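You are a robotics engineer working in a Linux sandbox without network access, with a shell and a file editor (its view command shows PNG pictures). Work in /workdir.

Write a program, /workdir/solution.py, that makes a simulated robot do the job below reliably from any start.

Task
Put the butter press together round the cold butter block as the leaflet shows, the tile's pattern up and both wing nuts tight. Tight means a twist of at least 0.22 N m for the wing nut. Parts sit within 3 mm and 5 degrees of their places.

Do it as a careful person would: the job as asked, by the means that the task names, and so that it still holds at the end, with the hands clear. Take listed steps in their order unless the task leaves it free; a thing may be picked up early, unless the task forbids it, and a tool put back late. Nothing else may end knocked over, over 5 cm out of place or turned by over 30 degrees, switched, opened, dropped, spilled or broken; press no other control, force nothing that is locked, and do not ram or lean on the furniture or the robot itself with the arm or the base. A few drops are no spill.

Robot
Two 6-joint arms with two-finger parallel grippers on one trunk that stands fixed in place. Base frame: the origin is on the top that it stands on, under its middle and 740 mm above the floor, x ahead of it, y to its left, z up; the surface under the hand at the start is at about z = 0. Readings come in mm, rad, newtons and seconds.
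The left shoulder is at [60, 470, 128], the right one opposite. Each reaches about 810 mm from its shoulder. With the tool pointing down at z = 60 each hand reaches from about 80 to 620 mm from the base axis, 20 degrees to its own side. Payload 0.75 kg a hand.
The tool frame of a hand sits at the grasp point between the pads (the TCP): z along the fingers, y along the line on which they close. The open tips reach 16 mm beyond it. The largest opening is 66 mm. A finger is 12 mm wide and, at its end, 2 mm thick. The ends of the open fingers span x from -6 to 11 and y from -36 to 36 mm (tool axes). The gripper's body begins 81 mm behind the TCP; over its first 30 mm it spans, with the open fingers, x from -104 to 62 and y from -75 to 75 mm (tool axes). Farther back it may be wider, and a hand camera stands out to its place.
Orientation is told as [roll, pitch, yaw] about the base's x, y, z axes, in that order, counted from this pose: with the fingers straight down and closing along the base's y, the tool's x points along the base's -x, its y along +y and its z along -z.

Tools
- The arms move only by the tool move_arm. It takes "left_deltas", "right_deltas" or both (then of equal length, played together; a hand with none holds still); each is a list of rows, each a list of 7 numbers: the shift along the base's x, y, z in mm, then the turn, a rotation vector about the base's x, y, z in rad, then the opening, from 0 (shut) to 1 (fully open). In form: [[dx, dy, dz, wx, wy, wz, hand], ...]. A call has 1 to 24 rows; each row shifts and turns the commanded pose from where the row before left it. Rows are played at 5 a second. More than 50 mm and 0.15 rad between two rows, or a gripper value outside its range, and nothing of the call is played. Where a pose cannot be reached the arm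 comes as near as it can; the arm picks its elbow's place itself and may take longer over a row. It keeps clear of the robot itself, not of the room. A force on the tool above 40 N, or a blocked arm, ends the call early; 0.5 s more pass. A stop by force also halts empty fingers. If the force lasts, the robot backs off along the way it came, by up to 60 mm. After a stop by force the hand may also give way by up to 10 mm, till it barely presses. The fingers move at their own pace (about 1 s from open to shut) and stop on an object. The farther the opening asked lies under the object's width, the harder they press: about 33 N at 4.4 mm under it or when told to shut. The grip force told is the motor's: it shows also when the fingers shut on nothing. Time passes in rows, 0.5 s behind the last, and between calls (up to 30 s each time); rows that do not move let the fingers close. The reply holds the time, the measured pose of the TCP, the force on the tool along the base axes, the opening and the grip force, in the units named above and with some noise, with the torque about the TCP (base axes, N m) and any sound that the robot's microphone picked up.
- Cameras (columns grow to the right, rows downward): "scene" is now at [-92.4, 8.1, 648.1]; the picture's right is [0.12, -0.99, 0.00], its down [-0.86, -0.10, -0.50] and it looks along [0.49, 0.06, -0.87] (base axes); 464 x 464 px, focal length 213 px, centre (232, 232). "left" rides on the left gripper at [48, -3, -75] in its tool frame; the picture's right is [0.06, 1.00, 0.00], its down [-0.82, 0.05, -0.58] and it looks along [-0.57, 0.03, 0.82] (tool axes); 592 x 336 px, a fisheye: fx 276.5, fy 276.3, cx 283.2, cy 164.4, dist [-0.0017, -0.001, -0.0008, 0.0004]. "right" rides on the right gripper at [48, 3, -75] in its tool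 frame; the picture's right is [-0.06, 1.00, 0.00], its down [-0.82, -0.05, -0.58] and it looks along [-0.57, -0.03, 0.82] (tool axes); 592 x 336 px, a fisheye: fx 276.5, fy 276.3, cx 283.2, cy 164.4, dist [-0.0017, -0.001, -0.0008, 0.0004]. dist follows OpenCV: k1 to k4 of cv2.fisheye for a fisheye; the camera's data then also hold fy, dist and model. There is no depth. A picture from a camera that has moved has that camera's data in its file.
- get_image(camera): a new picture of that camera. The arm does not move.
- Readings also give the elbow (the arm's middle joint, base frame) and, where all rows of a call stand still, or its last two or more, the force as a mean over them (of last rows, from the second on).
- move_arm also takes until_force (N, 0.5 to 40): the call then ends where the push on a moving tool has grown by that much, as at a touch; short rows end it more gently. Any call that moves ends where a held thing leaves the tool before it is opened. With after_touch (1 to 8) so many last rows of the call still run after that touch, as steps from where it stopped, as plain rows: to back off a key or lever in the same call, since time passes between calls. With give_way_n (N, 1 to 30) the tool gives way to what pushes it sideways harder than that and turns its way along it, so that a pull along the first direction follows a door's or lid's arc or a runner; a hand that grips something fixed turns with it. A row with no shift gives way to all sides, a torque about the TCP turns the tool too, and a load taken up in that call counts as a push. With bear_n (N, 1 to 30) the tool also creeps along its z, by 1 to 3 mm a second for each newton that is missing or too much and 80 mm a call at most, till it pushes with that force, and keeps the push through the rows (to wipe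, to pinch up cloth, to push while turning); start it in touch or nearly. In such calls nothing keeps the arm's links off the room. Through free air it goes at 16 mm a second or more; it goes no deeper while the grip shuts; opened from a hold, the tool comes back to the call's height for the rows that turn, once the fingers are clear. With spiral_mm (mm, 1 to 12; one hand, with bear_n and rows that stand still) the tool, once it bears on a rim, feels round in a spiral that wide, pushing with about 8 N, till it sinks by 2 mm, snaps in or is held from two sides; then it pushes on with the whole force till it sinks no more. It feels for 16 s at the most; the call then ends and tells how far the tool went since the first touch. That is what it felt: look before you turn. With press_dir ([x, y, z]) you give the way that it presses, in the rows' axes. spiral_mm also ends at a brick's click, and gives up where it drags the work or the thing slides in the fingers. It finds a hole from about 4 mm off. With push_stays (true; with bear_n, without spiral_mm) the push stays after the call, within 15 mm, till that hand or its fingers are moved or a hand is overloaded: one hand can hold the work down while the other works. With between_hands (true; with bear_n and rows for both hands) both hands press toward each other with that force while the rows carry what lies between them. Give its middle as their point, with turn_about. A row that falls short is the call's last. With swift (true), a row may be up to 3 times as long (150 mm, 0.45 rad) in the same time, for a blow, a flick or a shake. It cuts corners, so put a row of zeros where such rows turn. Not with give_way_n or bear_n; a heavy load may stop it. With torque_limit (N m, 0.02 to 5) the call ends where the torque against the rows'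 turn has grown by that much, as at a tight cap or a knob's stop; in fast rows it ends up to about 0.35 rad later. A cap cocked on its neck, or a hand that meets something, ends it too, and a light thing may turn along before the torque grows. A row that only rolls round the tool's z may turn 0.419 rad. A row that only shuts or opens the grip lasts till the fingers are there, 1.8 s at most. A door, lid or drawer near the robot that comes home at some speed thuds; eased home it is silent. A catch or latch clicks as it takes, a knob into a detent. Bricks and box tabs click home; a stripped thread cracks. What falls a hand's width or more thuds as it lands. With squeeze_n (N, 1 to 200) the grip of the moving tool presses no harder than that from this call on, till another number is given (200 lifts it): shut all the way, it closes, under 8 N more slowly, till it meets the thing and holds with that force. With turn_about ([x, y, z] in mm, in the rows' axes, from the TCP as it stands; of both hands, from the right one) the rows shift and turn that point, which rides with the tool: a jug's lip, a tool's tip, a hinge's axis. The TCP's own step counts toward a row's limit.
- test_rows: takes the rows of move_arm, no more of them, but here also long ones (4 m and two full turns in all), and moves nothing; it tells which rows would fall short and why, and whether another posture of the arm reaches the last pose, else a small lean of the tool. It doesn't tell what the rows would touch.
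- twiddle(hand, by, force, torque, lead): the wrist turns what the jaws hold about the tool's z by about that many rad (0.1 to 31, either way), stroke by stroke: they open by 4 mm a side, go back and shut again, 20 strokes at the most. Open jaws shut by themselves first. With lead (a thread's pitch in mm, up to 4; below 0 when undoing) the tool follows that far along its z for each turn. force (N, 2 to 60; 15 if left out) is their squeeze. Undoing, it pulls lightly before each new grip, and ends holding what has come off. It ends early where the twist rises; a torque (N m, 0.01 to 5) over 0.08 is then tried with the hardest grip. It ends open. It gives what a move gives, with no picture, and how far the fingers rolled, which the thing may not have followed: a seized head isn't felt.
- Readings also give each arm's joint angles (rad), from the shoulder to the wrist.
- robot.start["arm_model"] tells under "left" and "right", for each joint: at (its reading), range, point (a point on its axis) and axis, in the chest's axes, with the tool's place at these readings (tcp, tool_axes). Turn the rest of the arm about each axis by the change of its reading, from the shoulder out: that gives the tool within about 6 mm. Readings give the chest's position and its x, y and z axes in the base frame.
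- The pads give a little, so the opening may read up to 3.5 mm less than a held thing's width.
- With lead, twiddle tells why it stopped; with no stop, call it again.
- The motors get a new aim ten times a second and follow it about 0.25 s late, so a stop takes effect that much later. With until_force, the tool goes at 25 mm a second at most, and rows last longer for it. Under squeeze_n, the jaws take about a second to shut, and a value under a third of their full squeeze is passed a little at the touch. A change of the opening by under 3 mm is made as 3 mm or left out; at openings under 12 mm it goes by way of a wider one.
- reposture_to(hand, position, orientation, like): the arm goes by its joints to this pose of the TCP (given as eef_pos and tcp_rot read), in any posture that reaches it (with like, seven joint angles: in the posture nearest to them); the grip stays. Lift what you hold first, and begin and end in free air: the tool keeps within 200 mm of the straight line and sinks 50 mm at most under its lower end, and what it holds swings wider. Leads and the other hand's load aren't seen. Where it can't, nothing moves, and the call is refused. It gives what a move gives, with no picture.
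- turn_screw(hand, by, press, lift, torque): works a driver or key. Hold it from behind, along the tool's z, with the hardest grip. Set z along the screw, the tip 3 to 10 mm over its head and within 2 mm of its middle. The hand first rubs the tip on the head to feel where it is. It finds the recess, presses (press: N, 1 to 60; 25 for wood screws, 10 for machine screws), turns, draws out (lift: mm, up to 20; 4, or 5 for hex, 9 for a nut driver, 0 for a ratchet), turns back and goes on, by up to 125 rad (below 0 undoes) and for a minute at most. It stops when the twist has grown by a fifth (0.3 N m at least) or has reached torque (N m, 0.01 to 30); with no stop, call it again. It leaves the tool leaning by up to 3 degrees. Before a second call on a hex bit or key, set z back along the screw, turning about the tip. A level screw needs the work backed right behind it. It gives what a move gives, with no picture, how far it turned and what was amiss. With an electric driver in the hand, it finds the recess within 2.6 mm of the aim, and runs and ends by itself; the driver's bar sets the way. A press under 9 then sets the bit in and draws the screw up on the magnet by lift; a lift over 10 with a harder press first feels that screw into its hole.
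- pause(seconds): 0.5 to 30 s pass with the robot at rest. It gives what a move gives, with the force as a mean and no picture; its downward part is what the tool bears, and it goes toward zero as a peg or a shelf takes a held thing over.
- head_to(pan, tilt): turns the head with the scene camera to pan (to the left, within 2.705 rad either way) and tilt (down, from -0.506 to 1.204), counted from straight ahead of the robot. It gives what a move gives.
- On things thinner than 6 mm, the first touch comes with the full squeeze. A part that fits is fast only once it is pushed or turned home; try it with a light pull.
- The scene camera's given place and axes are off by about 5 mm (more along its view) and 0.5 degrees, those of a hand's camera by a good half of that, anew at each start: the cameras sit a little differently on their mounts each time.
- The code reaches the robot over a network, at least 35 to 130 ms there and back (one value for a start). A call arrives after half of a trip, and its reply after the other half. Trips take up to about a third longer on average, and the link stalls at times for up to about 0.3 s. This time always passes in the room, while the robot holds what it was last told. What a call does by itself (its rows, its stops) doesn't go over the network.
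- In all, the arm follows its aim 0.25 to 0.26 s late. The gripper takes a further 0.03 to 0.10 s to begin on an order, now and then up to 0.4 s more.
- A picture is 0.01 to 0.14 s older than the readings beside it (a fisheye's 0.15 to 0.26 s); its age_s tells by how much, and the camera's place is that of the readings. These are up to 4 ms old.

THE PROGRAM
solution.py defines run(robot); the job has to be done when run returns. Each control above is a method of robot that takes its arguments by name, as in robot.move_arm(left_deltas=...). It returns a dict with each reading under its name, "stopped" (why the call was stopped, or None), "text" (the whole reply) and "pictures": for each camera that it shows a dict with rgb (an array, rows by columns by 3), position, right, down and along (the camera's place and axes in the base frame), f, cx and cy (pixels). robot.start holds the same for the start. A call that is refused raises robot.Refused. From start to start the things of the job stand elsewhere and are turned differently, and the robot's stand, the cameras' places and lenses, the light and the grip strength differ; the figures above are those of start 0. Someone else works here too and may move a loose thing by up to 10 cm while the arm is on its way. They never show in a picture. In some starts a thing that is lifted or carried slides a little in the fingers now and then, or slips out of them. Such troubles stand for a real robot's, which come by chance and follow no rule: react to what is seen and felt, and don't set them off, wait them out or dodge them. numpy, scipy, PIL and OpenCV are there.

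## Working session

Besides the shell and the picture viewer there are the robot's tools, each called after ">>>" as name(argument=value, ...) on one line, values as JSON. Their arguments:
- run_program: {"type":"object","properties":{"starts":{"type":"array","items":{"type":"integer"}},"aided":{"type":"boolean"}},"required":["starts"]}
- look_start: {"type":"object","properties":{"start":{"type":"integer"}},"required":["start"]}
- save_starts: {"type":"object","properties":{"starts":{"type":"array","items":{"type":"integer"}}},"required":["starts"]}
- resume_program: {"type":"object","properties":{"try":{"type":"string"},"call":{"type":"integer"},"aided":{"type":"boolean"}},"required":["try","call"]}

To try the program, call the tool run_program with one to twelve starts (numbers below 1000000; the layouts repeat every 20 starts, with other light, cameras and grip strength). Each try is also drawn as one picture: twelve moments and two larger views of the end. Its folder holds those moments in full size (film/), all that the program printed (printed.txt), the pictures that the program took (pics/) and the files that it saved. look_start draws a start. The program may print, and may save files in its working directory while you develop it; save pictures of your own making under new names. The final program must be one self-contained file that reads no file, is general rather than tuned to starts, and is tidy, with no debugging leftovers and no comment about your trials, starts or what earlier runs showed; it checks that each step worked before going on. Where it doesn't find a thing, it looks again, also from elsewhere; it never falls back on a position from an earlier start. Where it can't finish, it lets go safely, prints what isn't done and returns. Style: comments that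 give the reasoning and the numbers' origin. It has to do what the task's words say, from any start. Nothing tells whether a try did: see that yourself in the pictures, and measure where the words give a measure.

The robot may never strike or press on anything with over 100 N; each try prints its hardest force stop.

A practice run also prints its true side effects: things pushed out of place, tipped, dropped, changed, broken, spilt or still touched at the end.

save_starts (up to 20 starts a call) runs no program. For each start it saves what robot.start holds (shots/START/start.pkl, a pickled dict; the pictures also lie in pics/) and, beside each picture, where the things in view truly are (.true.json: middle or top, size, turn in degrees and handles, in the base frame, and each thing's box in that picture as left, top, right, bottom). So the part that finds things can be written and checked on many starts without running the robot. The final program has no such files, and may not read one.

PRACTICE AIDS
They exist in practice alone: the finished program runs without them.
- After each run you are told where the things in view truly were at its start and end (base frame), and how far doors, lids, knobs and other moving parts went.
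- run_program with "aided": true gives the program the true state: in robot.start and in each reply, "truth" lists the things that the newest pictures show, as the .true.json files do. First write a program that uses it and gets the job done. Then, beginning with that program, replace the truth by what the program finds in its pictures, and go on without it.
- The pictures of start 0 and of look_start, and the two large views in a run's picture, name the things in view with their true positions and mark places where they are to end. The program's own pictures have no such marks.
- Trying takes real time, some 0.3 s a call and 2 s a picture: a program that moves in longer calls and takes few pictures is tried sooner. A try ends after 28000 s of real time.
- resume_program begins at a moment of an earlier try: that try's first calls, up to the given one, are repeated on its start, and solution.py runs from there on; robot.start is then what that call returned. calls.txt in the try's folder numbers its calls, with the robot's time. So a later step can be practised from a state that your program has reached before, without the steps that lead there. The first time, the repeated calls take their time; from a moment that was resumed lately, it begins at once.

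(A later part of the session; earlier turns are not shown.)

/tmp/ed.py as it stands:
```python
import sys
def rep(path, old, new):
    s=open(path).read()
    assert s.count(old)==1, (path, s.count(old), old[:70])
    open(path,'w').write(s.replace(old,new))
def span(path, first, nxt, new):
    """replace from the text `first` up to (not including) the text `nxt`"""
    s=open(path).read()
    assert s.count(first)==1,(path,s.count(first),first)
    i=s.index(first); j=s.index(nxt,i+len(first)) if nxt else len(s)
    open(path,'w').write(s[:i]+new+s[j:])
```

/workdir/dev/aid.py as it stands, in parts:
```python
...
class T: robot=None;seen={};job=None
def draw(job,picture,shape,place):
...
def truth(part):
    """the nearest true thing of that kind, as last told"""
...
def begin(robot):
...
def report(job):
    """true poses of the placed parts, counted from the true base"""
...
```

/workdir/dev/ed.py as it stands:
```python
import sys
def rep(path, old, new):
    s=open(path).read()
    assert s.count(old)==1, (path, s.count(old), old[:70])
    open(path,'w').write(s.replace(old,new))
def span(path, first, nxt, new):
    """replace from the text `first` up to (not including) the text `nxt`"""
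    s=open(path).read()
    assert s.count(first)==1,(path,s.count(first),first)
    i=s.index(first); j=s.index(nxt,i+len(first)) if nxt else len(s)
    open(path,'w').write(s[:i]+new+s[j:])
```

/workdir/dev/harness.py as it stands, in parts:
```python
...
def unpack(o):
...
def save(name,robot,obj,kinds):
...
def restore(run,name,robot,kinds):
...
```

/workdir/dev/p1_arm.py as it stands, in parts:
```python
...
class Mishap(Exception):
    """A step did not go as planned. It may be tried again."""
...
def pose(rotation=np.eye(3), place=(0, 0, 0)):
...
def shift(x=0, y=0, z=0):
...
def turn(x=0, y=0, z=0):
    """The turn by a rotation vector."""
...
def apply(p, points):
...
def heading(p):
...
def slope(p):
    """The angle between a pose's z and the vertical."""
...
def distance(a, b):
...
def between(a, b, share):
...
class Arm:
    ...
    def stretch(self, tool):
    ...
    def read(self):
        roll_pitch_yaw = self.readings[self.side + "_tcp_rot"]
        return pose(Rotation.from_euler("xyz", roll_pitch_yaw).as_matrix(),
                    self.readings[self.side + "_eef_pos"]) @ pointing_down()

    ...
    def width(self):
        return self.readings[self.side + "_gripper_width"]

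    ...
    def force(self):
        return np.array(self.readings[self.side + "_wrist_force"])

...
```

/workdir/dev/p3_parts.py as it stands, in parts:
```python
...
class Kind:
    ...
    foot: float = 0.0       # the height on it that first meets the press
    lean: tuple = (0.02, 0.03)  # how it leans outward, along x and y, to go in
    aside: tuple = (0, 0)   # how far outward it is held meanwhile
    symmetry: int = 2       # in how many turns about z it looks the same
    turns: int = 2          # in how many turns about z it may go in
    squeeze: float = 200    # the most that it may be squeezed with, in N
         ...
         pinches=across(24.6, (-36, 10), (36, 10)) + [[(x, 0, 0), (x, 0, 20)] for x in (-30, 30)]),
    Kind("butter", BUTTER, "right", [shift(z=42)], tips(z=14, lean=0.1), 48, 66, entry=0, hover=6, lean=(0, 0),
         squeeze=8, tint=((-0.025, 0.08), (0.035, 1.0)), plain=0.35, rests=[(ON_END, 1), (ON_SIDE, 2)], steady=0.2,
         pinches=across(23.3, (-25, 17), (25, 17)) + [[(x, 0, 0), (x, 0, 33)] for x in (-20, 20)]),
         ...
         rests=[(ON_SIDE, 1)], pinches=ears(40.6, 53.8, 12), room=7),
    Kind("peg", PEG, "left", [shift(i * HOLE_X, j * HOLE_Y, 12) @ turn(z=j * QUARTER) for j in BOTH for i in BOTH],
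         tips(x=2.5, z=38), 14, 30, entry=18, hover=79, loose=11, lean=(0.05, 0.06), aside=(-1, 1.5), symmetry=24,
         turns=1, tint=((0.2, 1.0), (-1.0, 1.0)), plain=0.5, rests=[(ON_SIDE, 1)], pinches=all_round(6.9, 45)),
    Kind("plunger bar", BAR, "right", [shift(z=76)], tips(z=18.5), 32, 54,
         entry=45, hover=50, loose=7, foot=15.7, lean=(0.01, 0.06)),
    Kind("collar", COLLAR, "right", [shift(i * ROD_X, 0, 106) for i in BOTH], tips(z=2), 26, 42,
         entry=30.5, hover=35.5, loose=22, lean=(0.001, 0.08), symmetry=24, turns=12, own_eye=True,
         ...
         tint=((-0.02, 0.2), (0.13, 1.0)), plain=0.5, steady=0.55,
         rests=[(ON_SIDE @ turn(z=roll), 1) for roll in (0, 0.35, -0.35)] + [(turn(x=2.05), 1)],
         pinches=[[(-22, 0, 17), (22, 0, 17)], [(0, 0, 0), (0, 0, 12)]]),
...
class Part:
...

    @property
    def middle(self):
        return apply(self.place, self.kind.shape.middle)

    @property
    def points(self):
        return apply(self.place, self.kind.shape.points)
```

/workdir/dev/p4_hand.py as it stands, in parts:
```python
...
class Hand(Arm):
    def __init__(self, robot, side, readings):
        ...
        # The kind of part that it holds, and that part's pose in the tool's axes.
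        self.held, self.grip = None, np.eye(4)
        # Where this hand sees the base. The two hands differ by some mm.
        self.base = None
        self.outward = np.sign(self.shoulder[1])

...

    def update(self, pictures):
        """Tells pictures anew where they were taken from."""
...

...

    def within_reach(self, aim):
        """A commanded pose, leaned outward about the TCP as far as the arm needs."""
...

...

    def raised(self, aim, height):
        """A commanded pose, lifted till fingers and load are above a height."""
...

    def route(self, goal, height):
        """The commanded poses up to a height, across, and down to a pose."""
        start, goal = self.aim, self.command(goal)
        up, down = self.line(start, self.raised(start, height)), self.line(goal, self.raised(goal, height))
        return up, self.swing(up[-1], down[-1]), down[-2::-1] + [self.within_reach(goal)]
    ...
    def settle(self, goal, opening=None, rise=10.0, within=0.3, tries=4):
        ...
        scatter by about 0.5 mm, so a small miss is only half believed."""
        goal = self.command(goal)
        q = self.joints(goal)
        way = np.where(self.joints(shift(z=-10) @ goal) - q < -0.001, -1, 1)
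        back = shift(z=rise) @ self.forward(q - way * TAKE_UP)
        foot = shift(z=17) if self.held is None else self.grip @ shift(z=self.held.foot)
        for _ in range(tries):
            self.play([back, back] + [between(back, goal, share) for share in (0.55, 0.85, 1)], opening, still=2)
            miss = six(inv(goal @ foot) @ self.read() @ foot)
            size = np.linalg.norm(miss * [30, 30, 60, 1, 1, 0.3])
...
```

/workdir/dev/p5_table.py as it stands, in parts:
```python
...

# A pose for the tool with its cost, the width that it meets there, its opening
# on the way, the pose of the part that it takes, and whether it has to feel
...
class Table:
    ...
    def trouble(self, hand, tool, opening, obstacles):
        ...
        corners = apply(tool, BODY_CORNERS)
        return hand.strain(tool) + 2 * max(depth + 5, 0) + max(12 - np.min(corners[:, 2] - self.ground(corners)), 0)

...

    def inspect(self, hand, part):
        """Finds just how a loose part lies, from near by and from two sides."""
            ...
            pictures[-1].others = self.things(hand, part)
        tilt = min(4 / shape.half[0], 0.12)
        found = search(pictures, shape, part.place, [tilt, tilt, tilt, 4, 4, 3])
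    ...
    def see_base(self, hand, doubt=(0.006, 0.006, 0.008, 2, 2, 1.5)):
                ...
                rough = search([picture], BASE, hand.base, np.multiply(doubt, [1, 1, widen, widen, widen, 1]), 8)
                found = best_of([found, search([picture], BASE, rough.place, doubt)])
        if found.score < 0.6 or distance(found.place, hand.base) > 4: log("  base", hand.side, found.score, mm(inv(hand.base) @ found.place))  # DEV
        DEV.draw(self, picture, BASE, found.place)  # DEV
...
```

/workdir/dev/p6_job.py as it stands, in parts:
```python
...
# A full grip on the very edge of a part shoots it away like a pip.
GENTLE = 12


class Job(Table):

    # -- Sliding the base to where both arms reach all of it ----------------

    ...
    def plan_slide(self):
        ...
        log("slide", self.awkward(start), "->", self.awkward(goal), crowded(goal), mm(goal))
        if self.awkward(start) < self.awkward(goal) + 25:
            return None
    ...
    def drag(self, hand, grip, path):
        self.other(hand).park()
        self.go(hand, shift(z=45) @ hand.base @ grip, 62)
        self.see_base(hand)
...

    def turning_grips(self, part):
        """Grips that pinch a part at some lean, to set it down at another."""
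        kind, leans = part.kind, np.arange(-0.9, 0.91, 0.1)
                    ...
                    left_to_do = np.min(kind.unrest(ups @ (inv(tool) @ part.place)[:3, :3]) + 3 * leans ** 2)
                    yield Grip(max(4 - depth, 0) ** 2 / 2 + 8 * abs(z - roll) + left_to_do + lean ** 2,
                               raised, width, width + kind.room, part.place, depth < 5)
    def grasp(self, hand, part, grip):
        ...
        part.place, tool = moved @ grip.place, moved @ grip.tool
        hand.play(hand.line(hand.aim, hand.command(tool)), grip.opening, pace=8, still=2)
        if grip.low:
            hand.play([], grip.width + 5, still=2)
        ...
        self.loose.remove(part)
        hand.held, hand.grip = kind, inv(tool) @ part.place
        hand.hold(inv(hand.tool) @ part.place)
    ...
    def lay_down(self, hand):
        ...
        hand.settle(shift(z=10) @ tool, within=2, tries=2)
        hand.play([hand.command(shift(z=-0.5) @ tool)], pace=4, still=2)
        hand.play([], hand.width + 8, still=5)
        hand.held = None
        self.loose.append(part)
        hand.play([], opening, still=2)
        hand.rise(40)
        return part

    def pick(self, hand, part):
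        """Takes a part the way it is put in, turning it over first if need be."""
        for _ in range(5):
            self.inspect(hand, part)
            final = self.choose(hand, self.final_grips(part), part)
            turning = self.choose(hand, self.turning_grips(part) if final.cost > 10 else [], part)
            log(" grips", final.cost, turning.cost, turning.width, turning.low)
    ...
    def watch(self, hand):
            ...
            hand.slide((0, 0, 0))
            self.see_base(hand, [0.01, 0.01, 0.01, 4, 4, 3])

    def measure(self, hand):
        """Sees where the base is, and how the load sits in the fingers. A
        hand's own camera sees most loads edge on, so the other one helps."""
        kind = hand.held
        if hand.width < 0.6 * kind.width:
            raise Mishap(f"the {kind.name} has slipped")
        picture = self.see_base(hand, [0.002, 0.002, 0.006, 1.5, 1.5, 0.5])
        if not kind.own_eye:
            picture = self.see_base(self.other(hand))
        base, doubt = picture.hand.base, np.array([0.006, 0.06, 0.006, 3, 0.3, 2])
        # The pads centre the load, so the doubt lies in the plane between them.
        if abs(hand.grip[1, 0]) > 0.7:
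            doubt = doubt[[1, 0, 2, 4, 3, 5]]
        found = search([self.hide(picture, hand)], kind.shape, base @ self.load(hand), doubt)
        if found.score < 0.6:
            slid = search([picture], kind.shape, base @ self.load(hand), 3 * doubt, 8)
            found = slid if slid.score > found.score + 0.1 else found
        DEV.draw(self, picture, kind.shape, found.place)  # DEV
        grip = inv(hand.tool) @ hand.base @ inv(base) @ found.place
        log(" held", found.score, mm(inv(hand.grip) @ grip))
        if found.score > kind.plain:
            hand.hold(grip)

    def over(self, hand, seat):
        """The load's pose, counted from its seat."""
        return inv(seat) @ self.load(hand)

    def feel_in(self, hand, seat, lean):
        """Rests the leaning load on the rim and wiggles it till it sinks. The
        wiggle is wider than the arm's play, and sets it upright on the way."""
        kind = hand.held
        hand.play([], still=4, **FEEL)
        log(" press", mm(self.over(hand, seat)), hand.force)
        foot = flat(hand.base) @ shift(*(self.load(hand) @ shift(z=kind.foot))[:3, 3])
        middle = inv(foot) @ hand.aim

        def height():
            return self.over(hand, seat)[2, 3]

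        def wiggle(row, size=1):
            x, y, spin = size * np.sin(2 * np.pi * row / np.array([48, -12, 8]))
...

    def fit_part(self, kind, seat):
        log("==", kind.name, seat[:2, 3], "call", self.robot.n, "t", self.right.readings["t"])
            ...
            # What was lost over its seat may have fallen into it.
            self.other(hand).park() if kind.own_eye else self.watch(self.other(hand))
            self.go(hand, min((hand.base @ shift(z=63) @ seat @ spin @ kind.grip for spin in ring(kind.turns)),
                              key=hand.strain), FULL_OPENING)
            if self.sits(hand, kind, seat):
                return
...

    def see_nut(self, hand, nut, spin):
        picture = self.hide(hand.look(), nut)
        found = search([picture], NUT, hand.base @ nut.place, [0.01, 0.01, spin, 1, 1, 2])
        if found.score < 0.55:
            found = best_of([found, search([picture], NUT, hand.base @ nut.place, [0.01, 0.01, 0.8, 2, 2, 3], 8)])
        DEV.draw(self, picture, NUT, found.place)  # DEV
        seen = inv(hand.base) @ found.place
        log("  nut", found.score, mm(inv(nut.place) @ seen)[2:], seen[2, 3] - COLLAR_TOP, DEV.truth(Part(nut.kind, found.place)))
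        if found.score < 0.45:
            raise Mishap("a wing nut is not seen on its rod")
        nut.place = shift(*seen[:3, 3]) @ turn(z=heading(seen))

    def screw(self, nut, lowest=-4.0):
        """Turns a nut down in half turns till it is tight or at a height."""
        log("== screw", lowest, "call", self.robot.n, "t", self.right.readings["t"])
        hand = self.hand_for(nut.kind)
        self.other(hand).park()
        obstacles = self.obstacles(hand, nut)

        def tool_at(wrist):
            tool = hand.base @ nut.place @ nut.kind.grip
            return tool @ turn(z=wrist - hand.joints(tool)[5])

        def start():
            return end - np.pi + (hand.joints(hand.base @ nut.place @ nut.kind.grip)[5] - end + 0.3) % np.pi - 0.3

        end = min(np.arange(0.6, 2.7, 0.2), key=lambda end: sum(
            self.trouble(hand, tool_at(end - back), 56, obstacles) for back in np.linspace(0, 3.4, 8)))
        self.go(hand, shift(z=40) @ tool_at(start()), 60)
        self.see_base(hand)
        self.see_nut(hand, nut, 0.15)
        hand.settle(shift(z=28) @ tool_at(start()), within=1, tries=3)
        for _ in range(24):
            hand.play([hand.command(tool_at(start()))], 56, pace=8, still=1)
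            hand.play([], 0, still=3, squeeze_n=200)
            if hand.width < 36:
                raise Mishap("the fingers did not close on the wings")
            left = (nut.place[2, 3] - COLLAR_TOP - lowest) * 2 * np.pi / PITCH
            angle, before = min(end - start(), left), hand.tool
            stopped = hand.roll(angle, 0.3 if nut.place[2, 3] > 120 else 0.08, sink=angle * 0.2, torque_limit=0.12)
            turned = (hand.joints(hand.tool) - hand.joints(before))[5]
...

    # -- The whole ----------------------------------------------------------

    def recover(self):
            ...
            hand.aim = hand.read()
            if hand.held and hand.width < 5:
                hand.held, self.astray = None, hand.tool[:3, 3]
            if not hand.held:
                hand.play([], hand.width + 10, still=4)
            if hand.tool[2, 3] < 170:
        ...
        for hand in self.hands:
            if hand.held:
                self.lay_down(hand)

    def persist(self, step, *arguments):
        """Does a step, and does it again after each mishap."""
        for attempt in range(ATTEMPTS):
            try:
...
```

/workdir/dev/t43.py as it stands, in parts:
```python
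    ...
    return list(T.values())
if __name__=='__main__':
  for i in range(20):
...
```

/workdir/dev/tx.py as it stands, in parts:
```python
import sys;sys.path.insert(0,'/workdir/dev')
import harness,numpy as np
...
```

```bash
cd /workdir/dev; python3 - <<'EOF'
from ed import *
# ---- p3
rep('p3_parts.py','''    lean: tuple = (0.02, 0.03)  # how it leans outward, along x and y, to go in
    aside: tuple = (0, 0)   # how far outward it is held meanwhile
''','''    lean: tuple = (0.02, 0.03)  # how it leans outward, along x and y, to go in
    aside: tuple = (0, 0)   # how far outward it is held meanwhile
    sweep: tuple = (9, 5.5)  # how far it is wiggled, first outward along x
''')
rep('p3_parts.py','entry=0, hover=6, lean=(0, 0),\n         squeeze=8,','entry=0, hover=6,\n         lean=(0, 0), sweep=(0, 0), squeeze=8,')
span('p3_parts.py','''    Kind("peg",''','''    Kind("plunger bar"''','''    Kind("peg", PEG, "left", [shift(i * HOLE_X, j * HOLE_Y, 12) @ turn(z=j * QUARTER) for j in BOTH for i in BOTH],
         tips(x=2.5, z=38), 14, 30, entry=18, hover=79, loose=11, lean=(-0.13, 0.01), aside=(2.5, 0.3), sweep=(-9, 0),
         symmetry=24, turns=1, own_eye=True, tint=((0.2, 1.0), (-1.0, 1.0)), plain=0.5,
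         rests=[(ON_SIDE, 1)], pinches=all_round(6.9, 45)),
''')
span('p3_parts.py','''    Kind("collar",''','''         rests=[(ON_SIDE @ turn(z=roll)''','''    Kind("collar", COLLAR, "right", [shift(i * ROD_X, 0, 106) @ turn(z=QUARTER) for i in BOTH], tips(z=2), 26, 42,
         entry=30.5, hover=37, loose=22, lean=(-0.2, 0), aside=(-2.5, 0), sweep=(9, 2), symmetry=24, own_eye=True,
         tint=((-0.02, 0.06), (-0.05, 0.06)), plain=0.5, rests=[(turn(x=0.55), 1), (ON_SIDE, 1)], steady=0.5,
         pinches=all_round(13, 6)),
    Kind("wing nut", NUT, "right", [shift(i * ROD_X, 0, THREAD_TOP) @ turn(z=QUARTER) for i in BOTH], tips(x=-2, z=1.5), 17, 34,
         entry=11, hover=17, loose=4.5, lean=(-0.2, 0), aside=(-2.5, 0), sweep=(9, 2), own_eye=True,
         tint=((-0.02, 0.2), (0.13, 1.0)), plain=0.5, steady=0.55,
''')
# ---- p4
span('p4_hand.py','    def within_reach(self, aim):','    def raised(','''    @property
    def foot(self):
        """What leads the way down, in the tool's axes."""
        return self.grip @ shift(z=self.held.foot) if self.held else shift(z=17)

    def within_reach(self, aim):
        """A commanded pose, leaned about its foot as far as the arm needs."""
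        foot = shift(*(aim @ self.foot)[:3, 3])
        out = aim[:2, 3] - self.shoulder[:2]
        axis = np.array([out[1], -out[0], 0]) / np.linalg.norm(out)
        for lean in np.arange(0, 1.0, 0.01):
            leaned = foot @ turn(*lean * axis) @ inv(foot) @ aim
            if self.stretch(leaned) < 594 and self.joints(leaned)[4] < JOINT_HIGH[4]:
                return leaned
        return aim

    def play(self, aims, *arguments, **options):
        aims = [self.within_reach(aim) for aim in aims]
        try:
            return super().play(aims, *arguments, **options)
        except Slip:
            # It also stops so for a part that is set down or let go.
            if self.held:
                raise
            return super().play(aims[-1:], *arguments, **options)

    def line(self, start, goal, pitch=30):
        count = int(distance(start, goal) / pitch) + 1
        return [self.within_reach(between(start, goal, (i + 1) / count)) for i in range(count)]

''')
rep('p4_hand.py','''        """The commanded poses up to a height, across, and down to a pose."""''','''        """The commanded poses up to a height, across, and down to a pose. The
        way down is slow, so that a force stop would come in time."""''')
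rep('p4_hand.py','self.line(goal, self.raised(goal, height))','self.line(goal, self.raised(goal, height), 18)')
rep('p4_hand.py','''        goal = self.command(goal)
        q = self.joints(goal)
''','''        goal = self.within_reach(self.command(goal))
        q = self.joints(goal)
''')
rep('p4_hand.py','''        foot = shift(z=17) if self.held is None else self.grip @ shift(z=self.held.foot)
''','')
rep('p4_hand.py','inv(goal @ foot) @ self.read() @ foot','inv(goal @ self.foot) @ self.read() @ self.foot')
rep('p4_hand.py','''        self.held, self.grip = None, np.eye(4)
''','''        self.held, self.grip = None, np.eye(4)
        # The fingers' opening when they took it.
        self.span = 0.0
''')
rep('p4_hand.py','''    def update(self, pictures):''','''    def has_lost(self):
        return bool(self.held) and self.width < 0.6 * self.span

    def update(self, pictures):''')
# ---- p5
rep('p5_table.py','return hand.strain(tool) + 2 * max(depth + 5, 0) + max(12 - np.min(corners[:, 2] - self.ground(corners)), 0)',
 '''depth = max(depth, 5 - np.min(corners[:, 2] - self.ground(corners)))
        return hand.strain(tool) + 2 * max(depth + 5, 0) + 10 * max(depth, 0)''')
span('p5_table.py','    def inspect(self, hand, part):','        tilt = min(4 /','''    def look_at(self, hand, part, before=None):
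        """Goes to where a hand sees a part obliquely and with little in the
        way, from another side than in a picture before."""
        shape, things = part.kind.shape, self.things(hand, part)
        rise = max(part.points[:, 2].max() - part.middle[2] + 45, 55)
        views = []
        for yaw, lean in product(np.arange(16) * np.pi / 8, (0, 0.3, 0.6)):
            tool = shift(*part.middle) @ pointing_down(yaw, lean) @ shift(20, 0, -17 - rise)
            eye = (tool @ hand.mount)[:3, 3]
            points = apply(part.place, shape.edges(apply(inv(part.place), eye))[0][::4])
            hidden = np.any([other.hides(apply(inv(place), points), apply(inv(place), eye)) for other, place in things], 0)
            alike = 20 * max(np.cos(heading(tool) - heading(before.read)) + 0.2, 0) if before else 0
            views.append(Grip(lean + 20 * hidden.mean() + alike, tool))
        self.go(hand, self.choose(hand, views).tool, FULL_OPENING)

    def inspect(self, hand, part):
        """Finds just how a loose part lies, from near by and from two sides."""
        kind, shape, pictures = part.kind, part.kind.shape, []
        for _ in range(2):
            self.look_at(hand, part, *pictures)
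            pictures.append(hand.look())
            pictures[-1].others = self.things(hand, part)
''')
rep('p5_table.py','''                found = best_of([found, search([picture], BASE, rough.place, doubt)])
''','''                moved = search([picture], BASE, rough.place, doubt)
                found = moved if moved.score > found.score + 0.12 else found
''')
rep('p5_table.py','if found.score < 0.45:','if found.score < 0.38:')
# ---- p6
rep('p6_job.py','self.awkward(goal) + 25','self.awkward(goal) + 15')
rep('p6_job.py','''    def turning_grips(self, part):
        """Grips that pinch a part at some lean, to set it down at another."""''','''    def turning_grips(self, part, urge):
        """Grips that pinch a part at some lean, to set it down at another. The
        greater the urge, the more it counts that this gets it nearer to upright."""''')
rep('p6_job.py','+ left_to_do + lean ** 2,','+ urge * left_to_do + lean ** 2,')
rep('p6_job.py','''        hand.play(hand.line(hand.aim, hand.command(tool)), grip.opening, pace=8, still=2)
''','''        hand.play(hand.line(hand.aim, hand.command(tool)), grip.opening, pace=8, still=2, until_force=18)
''')
rep('p6_job.py','hand.held, hand.grip = kind, inv(tool) @ part.place','hand.held, hand.grip, hand.span = kind, inv(tool) @ part.place, hand.width')
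rep('p6_job.py','''        hand.play([hand.command(shift(z=-0.5) @ tool)], pace=4, still=2)
        hand.play([], hand.width + 8, still=5)
        hand.held = None
        self.loose.append(part)
''','''        hand.held = None
        self.loose.append(part)
        hand.play([hand.command(shift(z=-0.5) @ tool)], pace=4, still=2)
        hand.play([], hand.width + 8, still=5)
''')
rep('p6_job.py','''        for _ in range(5):
            self.inspect(hand, part)''','''        for regrips in range(5):
            self.inspect(hand, part)''')
rep('p6_job.py','self.turning_grips(part) if','self.turning_grips(part, 1 + regrips) if')
span('p6_job.py','    def measure(self, hand):','    def fit_part(','''    def measure(self, hand):
        """Sees where the base is, and how the load sits in the fingers. A
        hand's own camera sees the boards edge on, so the other one helps."""
        kind = hand.held
        if hand.has_lost():
            raise Mishap(f"the {kind.name} has slipped")
        picture = self.see_base(hand, [0.002, 0.002, 0.006, 1.5, 1.5, 0.5])
        if not kind.own_eye:
            picture = self.see_base(self.other(hand))
            mask_fingers(picture, picture.hand.base @ inv(hand.base) @ hand.tool, hand.width)
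        # The pads centre the load, so the doubt lies in the plane between them.
        base, doubt = picture.hand.base, np.array([0.006, 0.06, 0.006, 3, 0.3, 2])
        found = search([self.hide(picture, hand)], kind.shape, base @ self.load(hand), doubt)
        if found.score < 0.65:
            slid = search([picture], kind.shape, base @ self.load(hand), 3 * doubt, 8)
            found = slid if slid.score > found.score + 0.1 else found
        DEV.draw(self, picture, kind.shape, found.place)  # DEV
        grip = inv(hand.tool) @ hand.base @ inv(base) @ found.place
        log(" held", found.score, found.share, mm(inv(hand.grip) @ grip))
        if found.score > kind.plain and found.share > 0.2:
            hand.hold(grip)

    def over(self, hand, seat):
        """The load's pose, counted from its seat."""
        return inv(seat) @ self.load(hand)

    def feel_in(self, hand, seat, lean, sweep):
        """Rests the leaning load on the rim and wiggles it till it sinks. The
        wiggle is wider than the arm's play, and sets it upright on the way."""
        kind = hand.held
        hand.play([], still=4, **FEEL)
        log(" press", mm(self.over(hand, seat)), hand.force)
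        foot = flat(hand.base) @ shift(*(inv(hand.base) @ hand.tool @ hand.foot)[:3, 3])
        middle, hand.aim = inv(foot) @ hand.tool, hand.read()

        def height():
            return self.over(hand, seat)[2, 3]

        def wiggle(row, size=1):
            x, y, spin = size * np.sin(2 * np.pi * row / np.array([48, -12, 8]))
            back = lean * np.clip(row / 12 - 1, 0, 1)
            return hand.command(foot @ shift(*sweep * (x, y))
                                @ turn(back[1], -back[0], min(2 / kind.shape.half[0], 0.04) * spin) @ middle)

        row = 0
        trace = []  # DEV
        while height() > kind.loose and row < 32 + 2 * (kind.entry - kind.loose):
            before = height()
            hand.play([wiggle(row + i + 1) for i in range(6)], **FEEL)
            row += 6
            trace.append(f"{height():.1f}({self.over(hand, seat)[0, 3]:.1f},{self.over(hand, seat)[1, 3]:.1f})")  # DEV
            while kind.loose < height() < before - 5:
                before, row = height(), max(row, 24)
                hand.play([wiggle(row, 0)], still=4, **FEEL)
                trace.append(f"d{height():.1f}")  # DEV
        log("  ", *trace)
        # The arm gives by 1 mm for 2 N; the command comes up by as much.
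        hand.play([shift(z=max(hand.force[2], 0) / 2) @ wiggle(24, 0)], pace=3, still=1)
        hand.aim = hand.read()

    def put(self, hand, seat):
        kind, obstacles = hand.held, self.obstacles(hand)
        # Outward from the middle of the press, or else toward the shoulder.
        outward = np.where(seat[:2, 3], np.sign(seat[:2, 3]), (-1, hand.outward))
        lean = outward * kind.lean

        def tool_at(seat, height, across=0.0):
            return (hand.base @ shift(*outward * np.add(kind.aside, (0, across)), height) @ shift(*seat[:3, 3])
                    @ turn(-lean[1], lean[0]) @ pose(seat[:3, :3]) @ inv(hand.grip))

        seat = min((seat @ spin for spin in ring(kind.turns)),
                   key=lambda seat: self.trouble(hand, tool_at(seat, kind.loose), kind.width + 4, obstacles))
        # A part that goes down past others keeps off them at first. It does so
        # along the arm, so that the shoulder need not swing back afterwards.
        along = (hand.base @ seat)[:2, 3] - hand.shoulder[:2]
        passes = kind.hover > kind.entry + 10
        off = shift(*3.5 * passes * np.sign(along @ hand.base[:2, 1] * outward[1]) * along / np.linalg.norm(along))
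        self.go(hand, tool_at(seat, kind.hover + 15))
        for across in ACROSS:
            hand.settle(tool_at(seat, kind.hover + 3), within=2, tries=2)
            self.measure(hand)
            hand.settle(off @ tool_at(seat, kind.hover, across), within=0.8)
            if passes:
                for tool in (off @ tool_at(seat, kind.entry + 22, across), tool_at(seat, kind.entry + 4, across)):
                    hand.aim = between(hand.aim, hand.read(), 0.7)
                    hand.play([hand.command(tool)], pace=8, still=2)
            log(" hover", across, mm(self.over(hand, seat)))
            self.feel_in(hand, seat, lean, outward * kind.sweep)
            log(" ->", mm(self.over(hand, seat)))
            # The part may have slid up in the fingers instead of going down.
            if self.over(hand, seat)[2, 3] < kind.loose + 1.5:
                self.measure(hand)
            place = self.over(hand, seat)
            highest = place[2, 3] + np.abs(place[2, :2]) @ kind.shape.half[:2]
            if highest < kind.loose + 3 and np.hypot(*place[:2, 3]) < (5 if lean.any() else 1.6):
                break
            hand.rise(kind.hover + 3 - place[2, 3])
        else:
            raise Mishap(f"the {kind.name} does not go in")
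        # The fingers open wide only when they are clear of the neighbours.
        hand.held, self.astray = None, hand.tool[:3, 3]
        hand.play([], kind.width + 4, still=5)
        hand.rise(18, pace=5)
        hand.slide((0, 0, 30), still=0)
        if not self.sits(hand, kind, seat):
            raise Mishap(f"the {kind.name} is not in its place")

    def sits(self, hand, kind, seat):
        """Whether a part is seen in its seat, if need be from a second side.
        One that is seen beside or above it is noted as loose."""
        pictures, shape = [], kind.shape
        spin = 0.3 if shape is NUT else 0.02
        for _ in range(2):
            self.look_at(hand, Part(kind, hand.base @ seat), *pictures)
            picture = self.hide(self.see_base(hand, ROUGHLY))
            picture.camera = inv(hand.base) @ picture.camera
            picture.others = [(other, inv(hand.base) @ place) for other, place in picture.others]
            pictures.append(picture)
            found = search(pictures, shape, seat, [0.02, 0.02, spin, 1.5, 1.5, 2])
            if found.score < 0.7:
                high = search(pictures, shape, shift(z=10) @ seat, [0.08, 0.08, max(spin, 0.05), 4, 4, 8], 8)
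                found = high if high.score > found.score + 0.1 and high.place[2, 3] > seat[2, 3] - 3 else found
            for picture in pictures: DEV.draw(self, picture, shape, found.place)  # DEV
            miss = inv(seat @ shift(*shape.middle)) @ found.place @ shift(*shape.middle)
            log(" sits", found.score, found.share, mm(miss), DEV.truth(Part(kind, hand.base @ found.place)))
            # A part that has missed its seat rests at least 8 mm higher with
            # one end. Only the butter has nothing to guide it sideways.
            down = miss[2, 3] + np.abs(miss[2, :2]) @ shape.half[:2] < 5 and slope(miss) < 0.15
            if found.score > kind.plain - 0.05 and down and np.hypot(*miss[:2, 3]) < (3.5 if any(kind.sweep) else 2.5):
                self.placed.append(Part(kind, shift(*found.place[:3, 3]) @ turn(z=heading(found.place))))
                return True
        if found.score > kind.plain - 0.05:
            self.loose.append(Part(kind, hand.base @ found.place))
        return False

''')
rep('p6_job.py','''            self.other(hand).park() if kind.own_eye else self.watch(self.other(hand))
            self.go(hand, min((hand.base @ shift(z=63) @ seat @ spin @ kind.grip for spin in ring(kind.turns)),
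                              key=hand.strain), FULL_OPENING)
            if self.sits''','''            self.other(hand).park()
            if self.sits''')
rep('p6_job.py','''GENTLE = 12
''','''GENTLE = 12
# The offsets across the wiggle, in mm, at which a part is tried in turn.
ACROSS = (0, -1.2, 1.5, 0, 3, -2.2, 1.5, 0)
# The fingers turn a nut by its hub. Once that slips, they catch its wings.
ON_HUB = tips(x=-4, z=4)
''')
rep('p6_job.py','self.see_base(hand, [0.01, 0.01, 0.01, 4, 4, 3])','self.see_base(hand, ROUGHLY)')
rep('p5_table.py','''# A pose for the tool with''','''# The doubt about the base's pose when a hand comes to it in a new posture.
ROUGHLY = (0.01, 0.01, 0.01, 3, 3, 2)

# A pose for the tool with''')
span('p6_job.py','    def see_nut(','    # -- The whole','''    def see_nut(self, hand, nut, spin):
        """Sees how high a nut is and how it is turned. Returns how far it is
        from where it was, which is how far the base has been dragged."""
        picture, guess = self.hide(hand.look(), nut), hand.base @ nut.place
        found = search([picture], NUT, guess, [0.01, 0.01, spin, 1.5, 1.5, 2])
        if found.score < 0.6:
            wide = orient([picture], NUT, apply(guess, NUT.middle), ring(8, np.pi), [0.02, 0.02, 0.2, 4, 4, 4])
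            found = wide if wide.score > found.score + 0.05 else found
        DEV.draw(self, picture, NUT, found.place)  # DEV
        seen = inv(hand.base) @ found.place
        log("  nut", found.score, mm(inv(nut.place) @ seen)[2:], seen[2, 3] - COLLAR_TOP, DEV.truth(Part(nut.kind, found.place)))
        if found.score < 0.45:
            raise Mishap("a wing nut is not seen on its rod")
        drift = found.place[:2, 3] - guess[:2, 3]
        hand.base = shift(*drift) @ hand.base
        nut.place = shift(*nut.place[:2, 3], seen[2, 3]) @ turn(z=heading(seen))
        return drift

    def screw(self, nut, lowest=-4.0):
        """Turns a nut down in half turns till it is tight or at a height."""
        log("== screw", lowest, "call", self.robot.n, "t", self.right.readings["t"])
        hand = self.hand_for(nut.kind)
        self.other(hand).park()
        self.find_base(hand)
        obstacles, bias = self.obstacles(hand, nut), np.zeros(3)

        def tool_at(wrist):
            tool = shift(*bias) @ hand.base @ nut.place @ ON_HUB
            return tool @ turn(z=wrist - hand.joints(tool)[5])

        def start():
            return end - np.pi + (hand.joints(hand.base @ nut.place @ ON_HUB)[5] - end + 0.3) % np.pi - 0.3

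        end = min(np.arange(0.6, 2.7, 0.2), key=lambda end: sum(
            self.trouble(hand, tool_at(end - back), 56, obstacles) for back in np.linspace(0, 3.4, 8)))
        self.go(hand, shift(z=40) @ tool_at(start()), 60)
        self.see_base(hand, ROUGHLY)
        self.see_nut(hand, nut, 0.15)
        hand.settle(shift(z=28) @ tool_at(start()), within=1, tries=3)
        for _ in range(24):
            hand.play([hand.command(tool_at(start()))], 56, pace=8, still=1)
            hand.play([], 0, still=5, squeeze_n=200)
            if abs(hand.width - 16) > 4:
                raise Mishap("the fingers did not close on a wing nut")
            left = (nut.place[2, 3] - COLLAR_TOP - lowest) * 2 * np.pi / PITCH
            angle, before = min(end - start(), left), hand.tool
            stopped = hand.roll(angle, 0.3 if nut.place[2, 3] > 120 else 0.1, sink=angle * 0.2, torque_limit=0.12)
            turned = (hand.joints(hand.tool) - hand.joints(before))[5]
            log(" stroke", angle, turned, hand.width, hand.force, hand.twist, stopped, bias)
            nut.place = nut.place @ shift(z=-0.2 * turned) @ turn(z=-turned)
            if stopped:
                DEV.save("snug", self)  # DEV
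                trace = []
                while hand.twist < DEV.limit and hand.joints(hand.tool)[5] < end + 0.2 and len(trace) < 60:
                    hand.roll(0.05, 0.06, still=2)
                    trace.append(f"{(hand.joints(hand.tool) - hand.joints(before))[5] - turned:.2f}:{hand.twist:.2f}/{hand.width:.1f}{hand.readings.pop('sound', '')}")
                log("  ", *trace)
                stopped = hand.twist >= DEV.limit
                hand.roll(-0.1, 0.06)
            hand.play([], 56, still=4)
            if stopped or angle == left:
                self.see_nut(hand, nut, 0.4)
                break
            hand.roll(start() - hand.joints(hand.tool)[5], 0.4, still=2)
            # A hand that turns beside the rod's axis drags the base along.
            bias[:2] -= 0.4 * self.see_nut(hand, nut, 0.1)
            hand.aim = between(hand.aim, hand.read(), 0.8)
        hand.rise(35)

''')
rep('p6_job.py','''            if hand.held and hand.width < 5:
                hand.held, self.astray = None, hand.tool[:3, 3]
            if not hand.held:
''','''            if hand.held:
                hand.play([], still=5)
            if hand.has_lost():
                hand.held, self.astray = None, hand.tool[:3, 3]
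            if not hand.held:
''')
EOF
grep -n "FULL_OPENING\|^import\|^from" p6_job.py | head; python3 -c "import aid"
cat > ../solution.py <<'EOF'
import sys; sys.path.insert(0,'/workdir/dev')
from aid import *
import pickle
START=int(os.getcwd().split('start')[-1])
def selfcheck(robot):
    job=begin(robot);rng=np.random.default_rng(0);out=[]
    for h in job.hands: h.park()
    h=job.right
    while len(out)<2500:
        if rng.random()<.6: x,y=rng.uniform(60,330),rng.uniform(-560,-200)
        else: x,y=rng.uniform(50,260),rng.uniform(-200,200)
        tool=tips(x,y,rng.choice([10,30,60,110,150,240]),rng.uniform(-np.pi,np.pi),rng.uniform(-1,1)*rng.choice([.3,1]))@turn(x=rng.normal()*.12)
        if not h.reaches(tool) or np.hypot(x-60,y+470)<110: continue
        up=h.raised(tool,200)
        aims=[h.aim]+h.swing(h.aim,up)[::-1][::5][::-1]+[tool]
        rows=[[*(b[:3,3]-a[:3,3]),*six(b@inv(a))[:3],1.0] for a,b in zip(aims,aims[1:])]
        try: o=robot._r.test_rows(right_deltas=[[float(v) for v in r] for r in rows])
        except robot.Refused as e: o={'text':'REFUSED '+str(e)}
        out.append((tool,len(rows),o.get('text')))
        if len(out)%100==0: pickle.dump(out,open('tests.pkl','wb'))
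def main(robot):
    if START==100: return selfcheck(robot)
    DEV.limit=[0.5,0.5,0.7,1.0][START%4]
    job=begin(robot);job.survey();DEV.save('survey',job)
    job.persist(job.slide_base);DEV.save('slid',job)
    try: job.assemble()
    finally: report(job)
    for h in job.hands: h.park()
    print('done')
def run(robot): harness.go(robot,main)
EOF
```

```text
1:from p5_table import *  # DEV
99:        hand.slide((0, 0, 60), FULL_OPENING, pace=8)
145:        self.go(hand, shift(z=32) @ grip.tool, min(grip.opening + 10, FULL_OPENING))
229:            self.go(hand, view, FULL_OPENING)
```

```bash
cd /workdir/dev; cat > mock.py <<'EOF'
"""dry run: an ideal arm and a vision that always agrees with the guess. python3 mock.py run checkpoint [quiet]"""
from aid import *
import p4_hand,p5_table,p6_job,p2_vision
class Mock:
    class Refused(Exception): pass
    def __init__(s,run):
        s.start=harness.unpack(next(iter(harness.load(run)))[2]);s.n=0;s.truths=[];s.contact={'left':0,'right':0};s.t=0;s.worst=0
    def attach(s,job): s.job=job;s.pose={h.side:h.read() for h in job.hands};s.width={h.side:h.width for h in job.hands};s.tq=0
    def reply(s):
        o={'stopped':None,'text':'','t':s.t}
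        for side,p in s.pose.items():
            o[side+'_eef_pos']=list(p[:3,3]);o[side+'_tcp_rot']=list(Rotation.from_matrix((p@inv(pointing_down()))[:3,:3]).as_euler('xyz'))
            o[side+'_gripper_width']=s.width[side];o[side+'_wrist_force']=[0,0,0];o[side+'_torque']=[0,0,s.tq]
        return o
    def move_arm(s,**kw):
        s.n+=1;stopped=None
        for h in s.job.hands:
            rows=kw.get(h.side+'_deltas',[])
            assert len(rows)<=24
            for r in rows:
                assert np.linalg.norm(r[:3])<=50 and np.linalg.norm(r[3:6])<=0.419 and 0<=r[6]<=1,r
                p=s.pose[h.side];q=pose((turn(*r[3:6])@p)[:3,:3],p[:3,3]+r[:3]-np.array([0,0,0.5*('bear_n' in kw)]))
                s.pose[h.side]=q;s.width[h.side]=max(r[6]*66,s.contact[h.side]) if r[6]==0 else r[6]*66;s.t+=.2
                if h.stretch(q)>604: print('   STRETCH',h.side,h.stretch(q))
            if rows: s.t+=.5
        if 'torque_limit' in kw and any(p.place[2,3]<118 for p in s.job.placed[-2:]): stopped='the torque grew';s.tq=1
        return dict(s.reply(),stopped=stopped)
    def get_image(s,camera):
        s.n+=1;return dict(s.reply(),pictures=s.start['pictures'])
def agree(pictures,shape,guess,*a,**k): return Fit(guess,0.9,1,np.eye(6))
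for m in (p4_hand,p5_table,p6_job): m.search=agree;m.orient=lambda *a,**k:Fit(np.eye(4),0,0,np.eye(6));m.scan=lambda *a,**k:[]
DEV.draw=DEV.save=DEV.truth=staticmethod(lambda *a:None);DEV.limit=.5
_grasp,_screw,_drag,_choose=Job.grasp,Job.screw,Job.drag,Job.choose
def grasp(self,hand,part,grip): self.robot.contact[hand.side]=grip.width-1;return _grasp(self,hand,part,grip)
def screw(self,*a): self.robot.contact['right']=16;self.robot.tq=0;return _screw(self,*a)
def drag(self,hand,*a): self.robot.contact[hand.side]=56;return _drag(self,hand,*a)
Job.grasp,Job.screw,Job.drag=grasp,screw,drag
def make(run,cp):
    r=Mock(run);job=harness.restore(run,cp,r,KINDS);r.attach(job);T.robot=r
    for h in job.hands: h.span=h.width
    return job
if __name__=='__main__':
    job=make(sys.argv[1],sys.argv[2])
    job.persist(job.slide_base);job.assemble();print('done',job.robot.t,job.robot.n)
EOF
time python3 mock.py 038_start42 survey 2>&1 | grep -v '^ \(near\|shut\|seen\|held\|press\|sits\|->\)\|^   [0-9]\|nut 0.9' | cut -c1-150 | tail -90
```

```text
== butter [0. 0.] call 56 t 92.7
 grips 0.08 inf 0 False
 hover 0 [-0. -0. -0. -0.  0.  6.]
== long board [  0. -34.] call 85 t 144.5
 grips 0.54 inf 0 False
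 hover 0 [ 60.  -15.    0.    1.   -1.5  12. ]
== long board [ 0. 34.] call 121 t 206.4
 grips 0.58 inf 0 False
 hover 0 [-60.  -15.   -0.    1.    1.5  12. ]
== end board [-56.   0.] call 151 t 257.4
 grips 0.7 inf 0 False
 hover 0 [ 60. -15.   0.   0.  -0.  61.]
== end board [56.  0.] call 189 t 318.6
 grips 0.41 inf 0 False
 hover 0 [-60. -15.  -0.  -0.  -0.  61.]
== peg [-28. -48.] call 226 t 377.7
 grips 0.27 inf 0 False
 hover 0 [-130.    10.     0.     0.3   -2.5   22. ]
== peg [ 28. -48.] call 256 t 436.9
 grips 0.0 inf 0 False
 hover 0 [130.   10.    0.    0.3   2.5  22. ]
== peg [-28.  48.] call 286 t 493.1
 grips 0.22 inf 0 False
 hover 0 [130.   10.   -0.    0.3   2.5  22. ]
== peg [28. 48.] call 316 t 550.1
 grips 0.0 inf 0 False
 hover 0 [-130.    10.     0.     0.3   -2.5   22. ]
== plunger bar [0. 0.] call 346 t 604.3
 grips 0.24 inf 0 False
 hover 0 [-60.  10.   0.   0.   0.  50.]
== collar [-100.    0.] call 389 t 677.7
 grips 0.0 inf 0 False
 hover 0 [200.   -0.    0.   -0.   -2.5  37. ]
== collar [100.   0.] call 419 t 737.1
 grips 106.36 0.4 26.0 False
 in hand 0.9 [0. 0. 0. 0. 0. 0.]
 lay 3.12 [ 288.98 -201.42    4.53] slope 0.29 lean 0.0
 grips 0.0 inf 0 False
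 hover 0 [-200.    -0.     0.    -0.     2.5   37. ]
== wing nut [-100.    0.] call 466 t 826.6
 grips inf 4.44 44.0 False
 in hand 0.9 [0. 0. 0. 0. 0. 0.]
 lay 2.31 [ 308.96 -221.44    4.53] slope 0.0 lean 0.88
 grips 2.51 inf 0 False
 hover 0 [200.   -0.    0.   -0.   -2.5  17. ]
== wing nut [100.   0.] call 515 t 923.7
 grips inf 4.33 44.0 False
 in hand 0.9 [0. 0. 0. 0. 0. 0.]
 lay 2.71 [ 308.96 -221.44    4.53] slope 0.28 lean -0.72
 grips 0.59 inf 0 False
 hover 0 [-200.     0.     0.    -0.     2.5   17. ]
== screw 0.4 call 561 t 1012.3
 stroke 2.0 2.0 16 [0 0 0] 0 False [0. 0. 0.]
 stroke 3.14 3.14 16 [0 0 0] 0 False [0. 0. 0.]
 stroke 3.14 3.14 16 [0 0 0] 0 False [0. 0. 0.]
 stroke 3.14 3.14 16 [0 0 0] 0 False [0. 0. 0.]
 stroke 3.14 3.14 16 [0 0 0] 0 False [0. 0. 0.]
 stroke 3.14 3.14 16 [0 0 0] 0 False [0. 0. 0.]
 stroke 3.14 3.14 16 [0 0 0] 0 False [0. 0. 0.]
 stroke 3.14 3.14 16 [0 0 0] 0 False [0. 0. 0.]
 stroke 3.14 3.14 16 [0 0 0] 0 False [0. 0. 0.]
 stroke 3.14 3.14 16 [0 0 0] 0 False [0. 0. 0.]
 stroke 3.14 3.14 16 [0 0 0] 0 False [0. 0. 0.]
 stroke 2.09 2.09 16 [0 0 0] 0 False [0. 0. 0.]
== screw -4.0 call 641 t 1135.0
 stroke 1.78 1.78 16 [0 0 0] 0 False [0. 0. 0.]
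 stroke 3.14 3.14 16 [0 0 0] 0 False [0. 0. 0.]
 stroke 3.14 3.14 16 [0 0 0] 0 False [0. 0. 0.]
 stroke 3.14 3.14 16 [0 0 0] 0 False [0. 0. 0.]
 stroke 3.14 3.14 16 [0 0 0] 0 False [0. 0. 0.]
 stroke 3.14 3.14 16 [0 0 0] 0 False [0. 0. 0.]
 stroke 3.14 3.14 16 [0 0 0] 0 False [0. 0. 0.]
 stroke 3.14 3.14 16 [0 0 0] 0 False [0. 0. 0.]
 stroke 3.14 3.14 16 [0 0 0] 0 False [0. 0. 0.]
 stroke 3.14 3.14 16 [0 0 0] 0 False [0. 0. 0.]
 stroke 3.14 3.14 16 [0 0 0] 0 False [0. 0. 0.]
 stroke 3.14 3.14 16 [0 0 0] 0 False [0. 0. 0.]
 stroke 3.14 3.14 16 [0 0 0] 0 False [0. 0. 0.]
  ! 731 the torque grew 0.16
 stroke 3.14 2.36 16 [0 0 0] 1 True [0. 0. 0.]
  
== screw -4.0 call 736 t 1287.8
  ! 745 the torque grew 0.0
 stroke 1.05 1.05 16 [0 0 0] 1 True [0. 0. 0.]
  
== screw -4.0 call 750 t 1309.0
  ! 759 the torque grew 0.0
 stroke 0.59 0.59 16 [0 0 0] 1 True [0. 0. 0.]
  
done 1329.6000000001272 764
real	0m8.925s
user	0m8.962s
sys	0m0.102s
```

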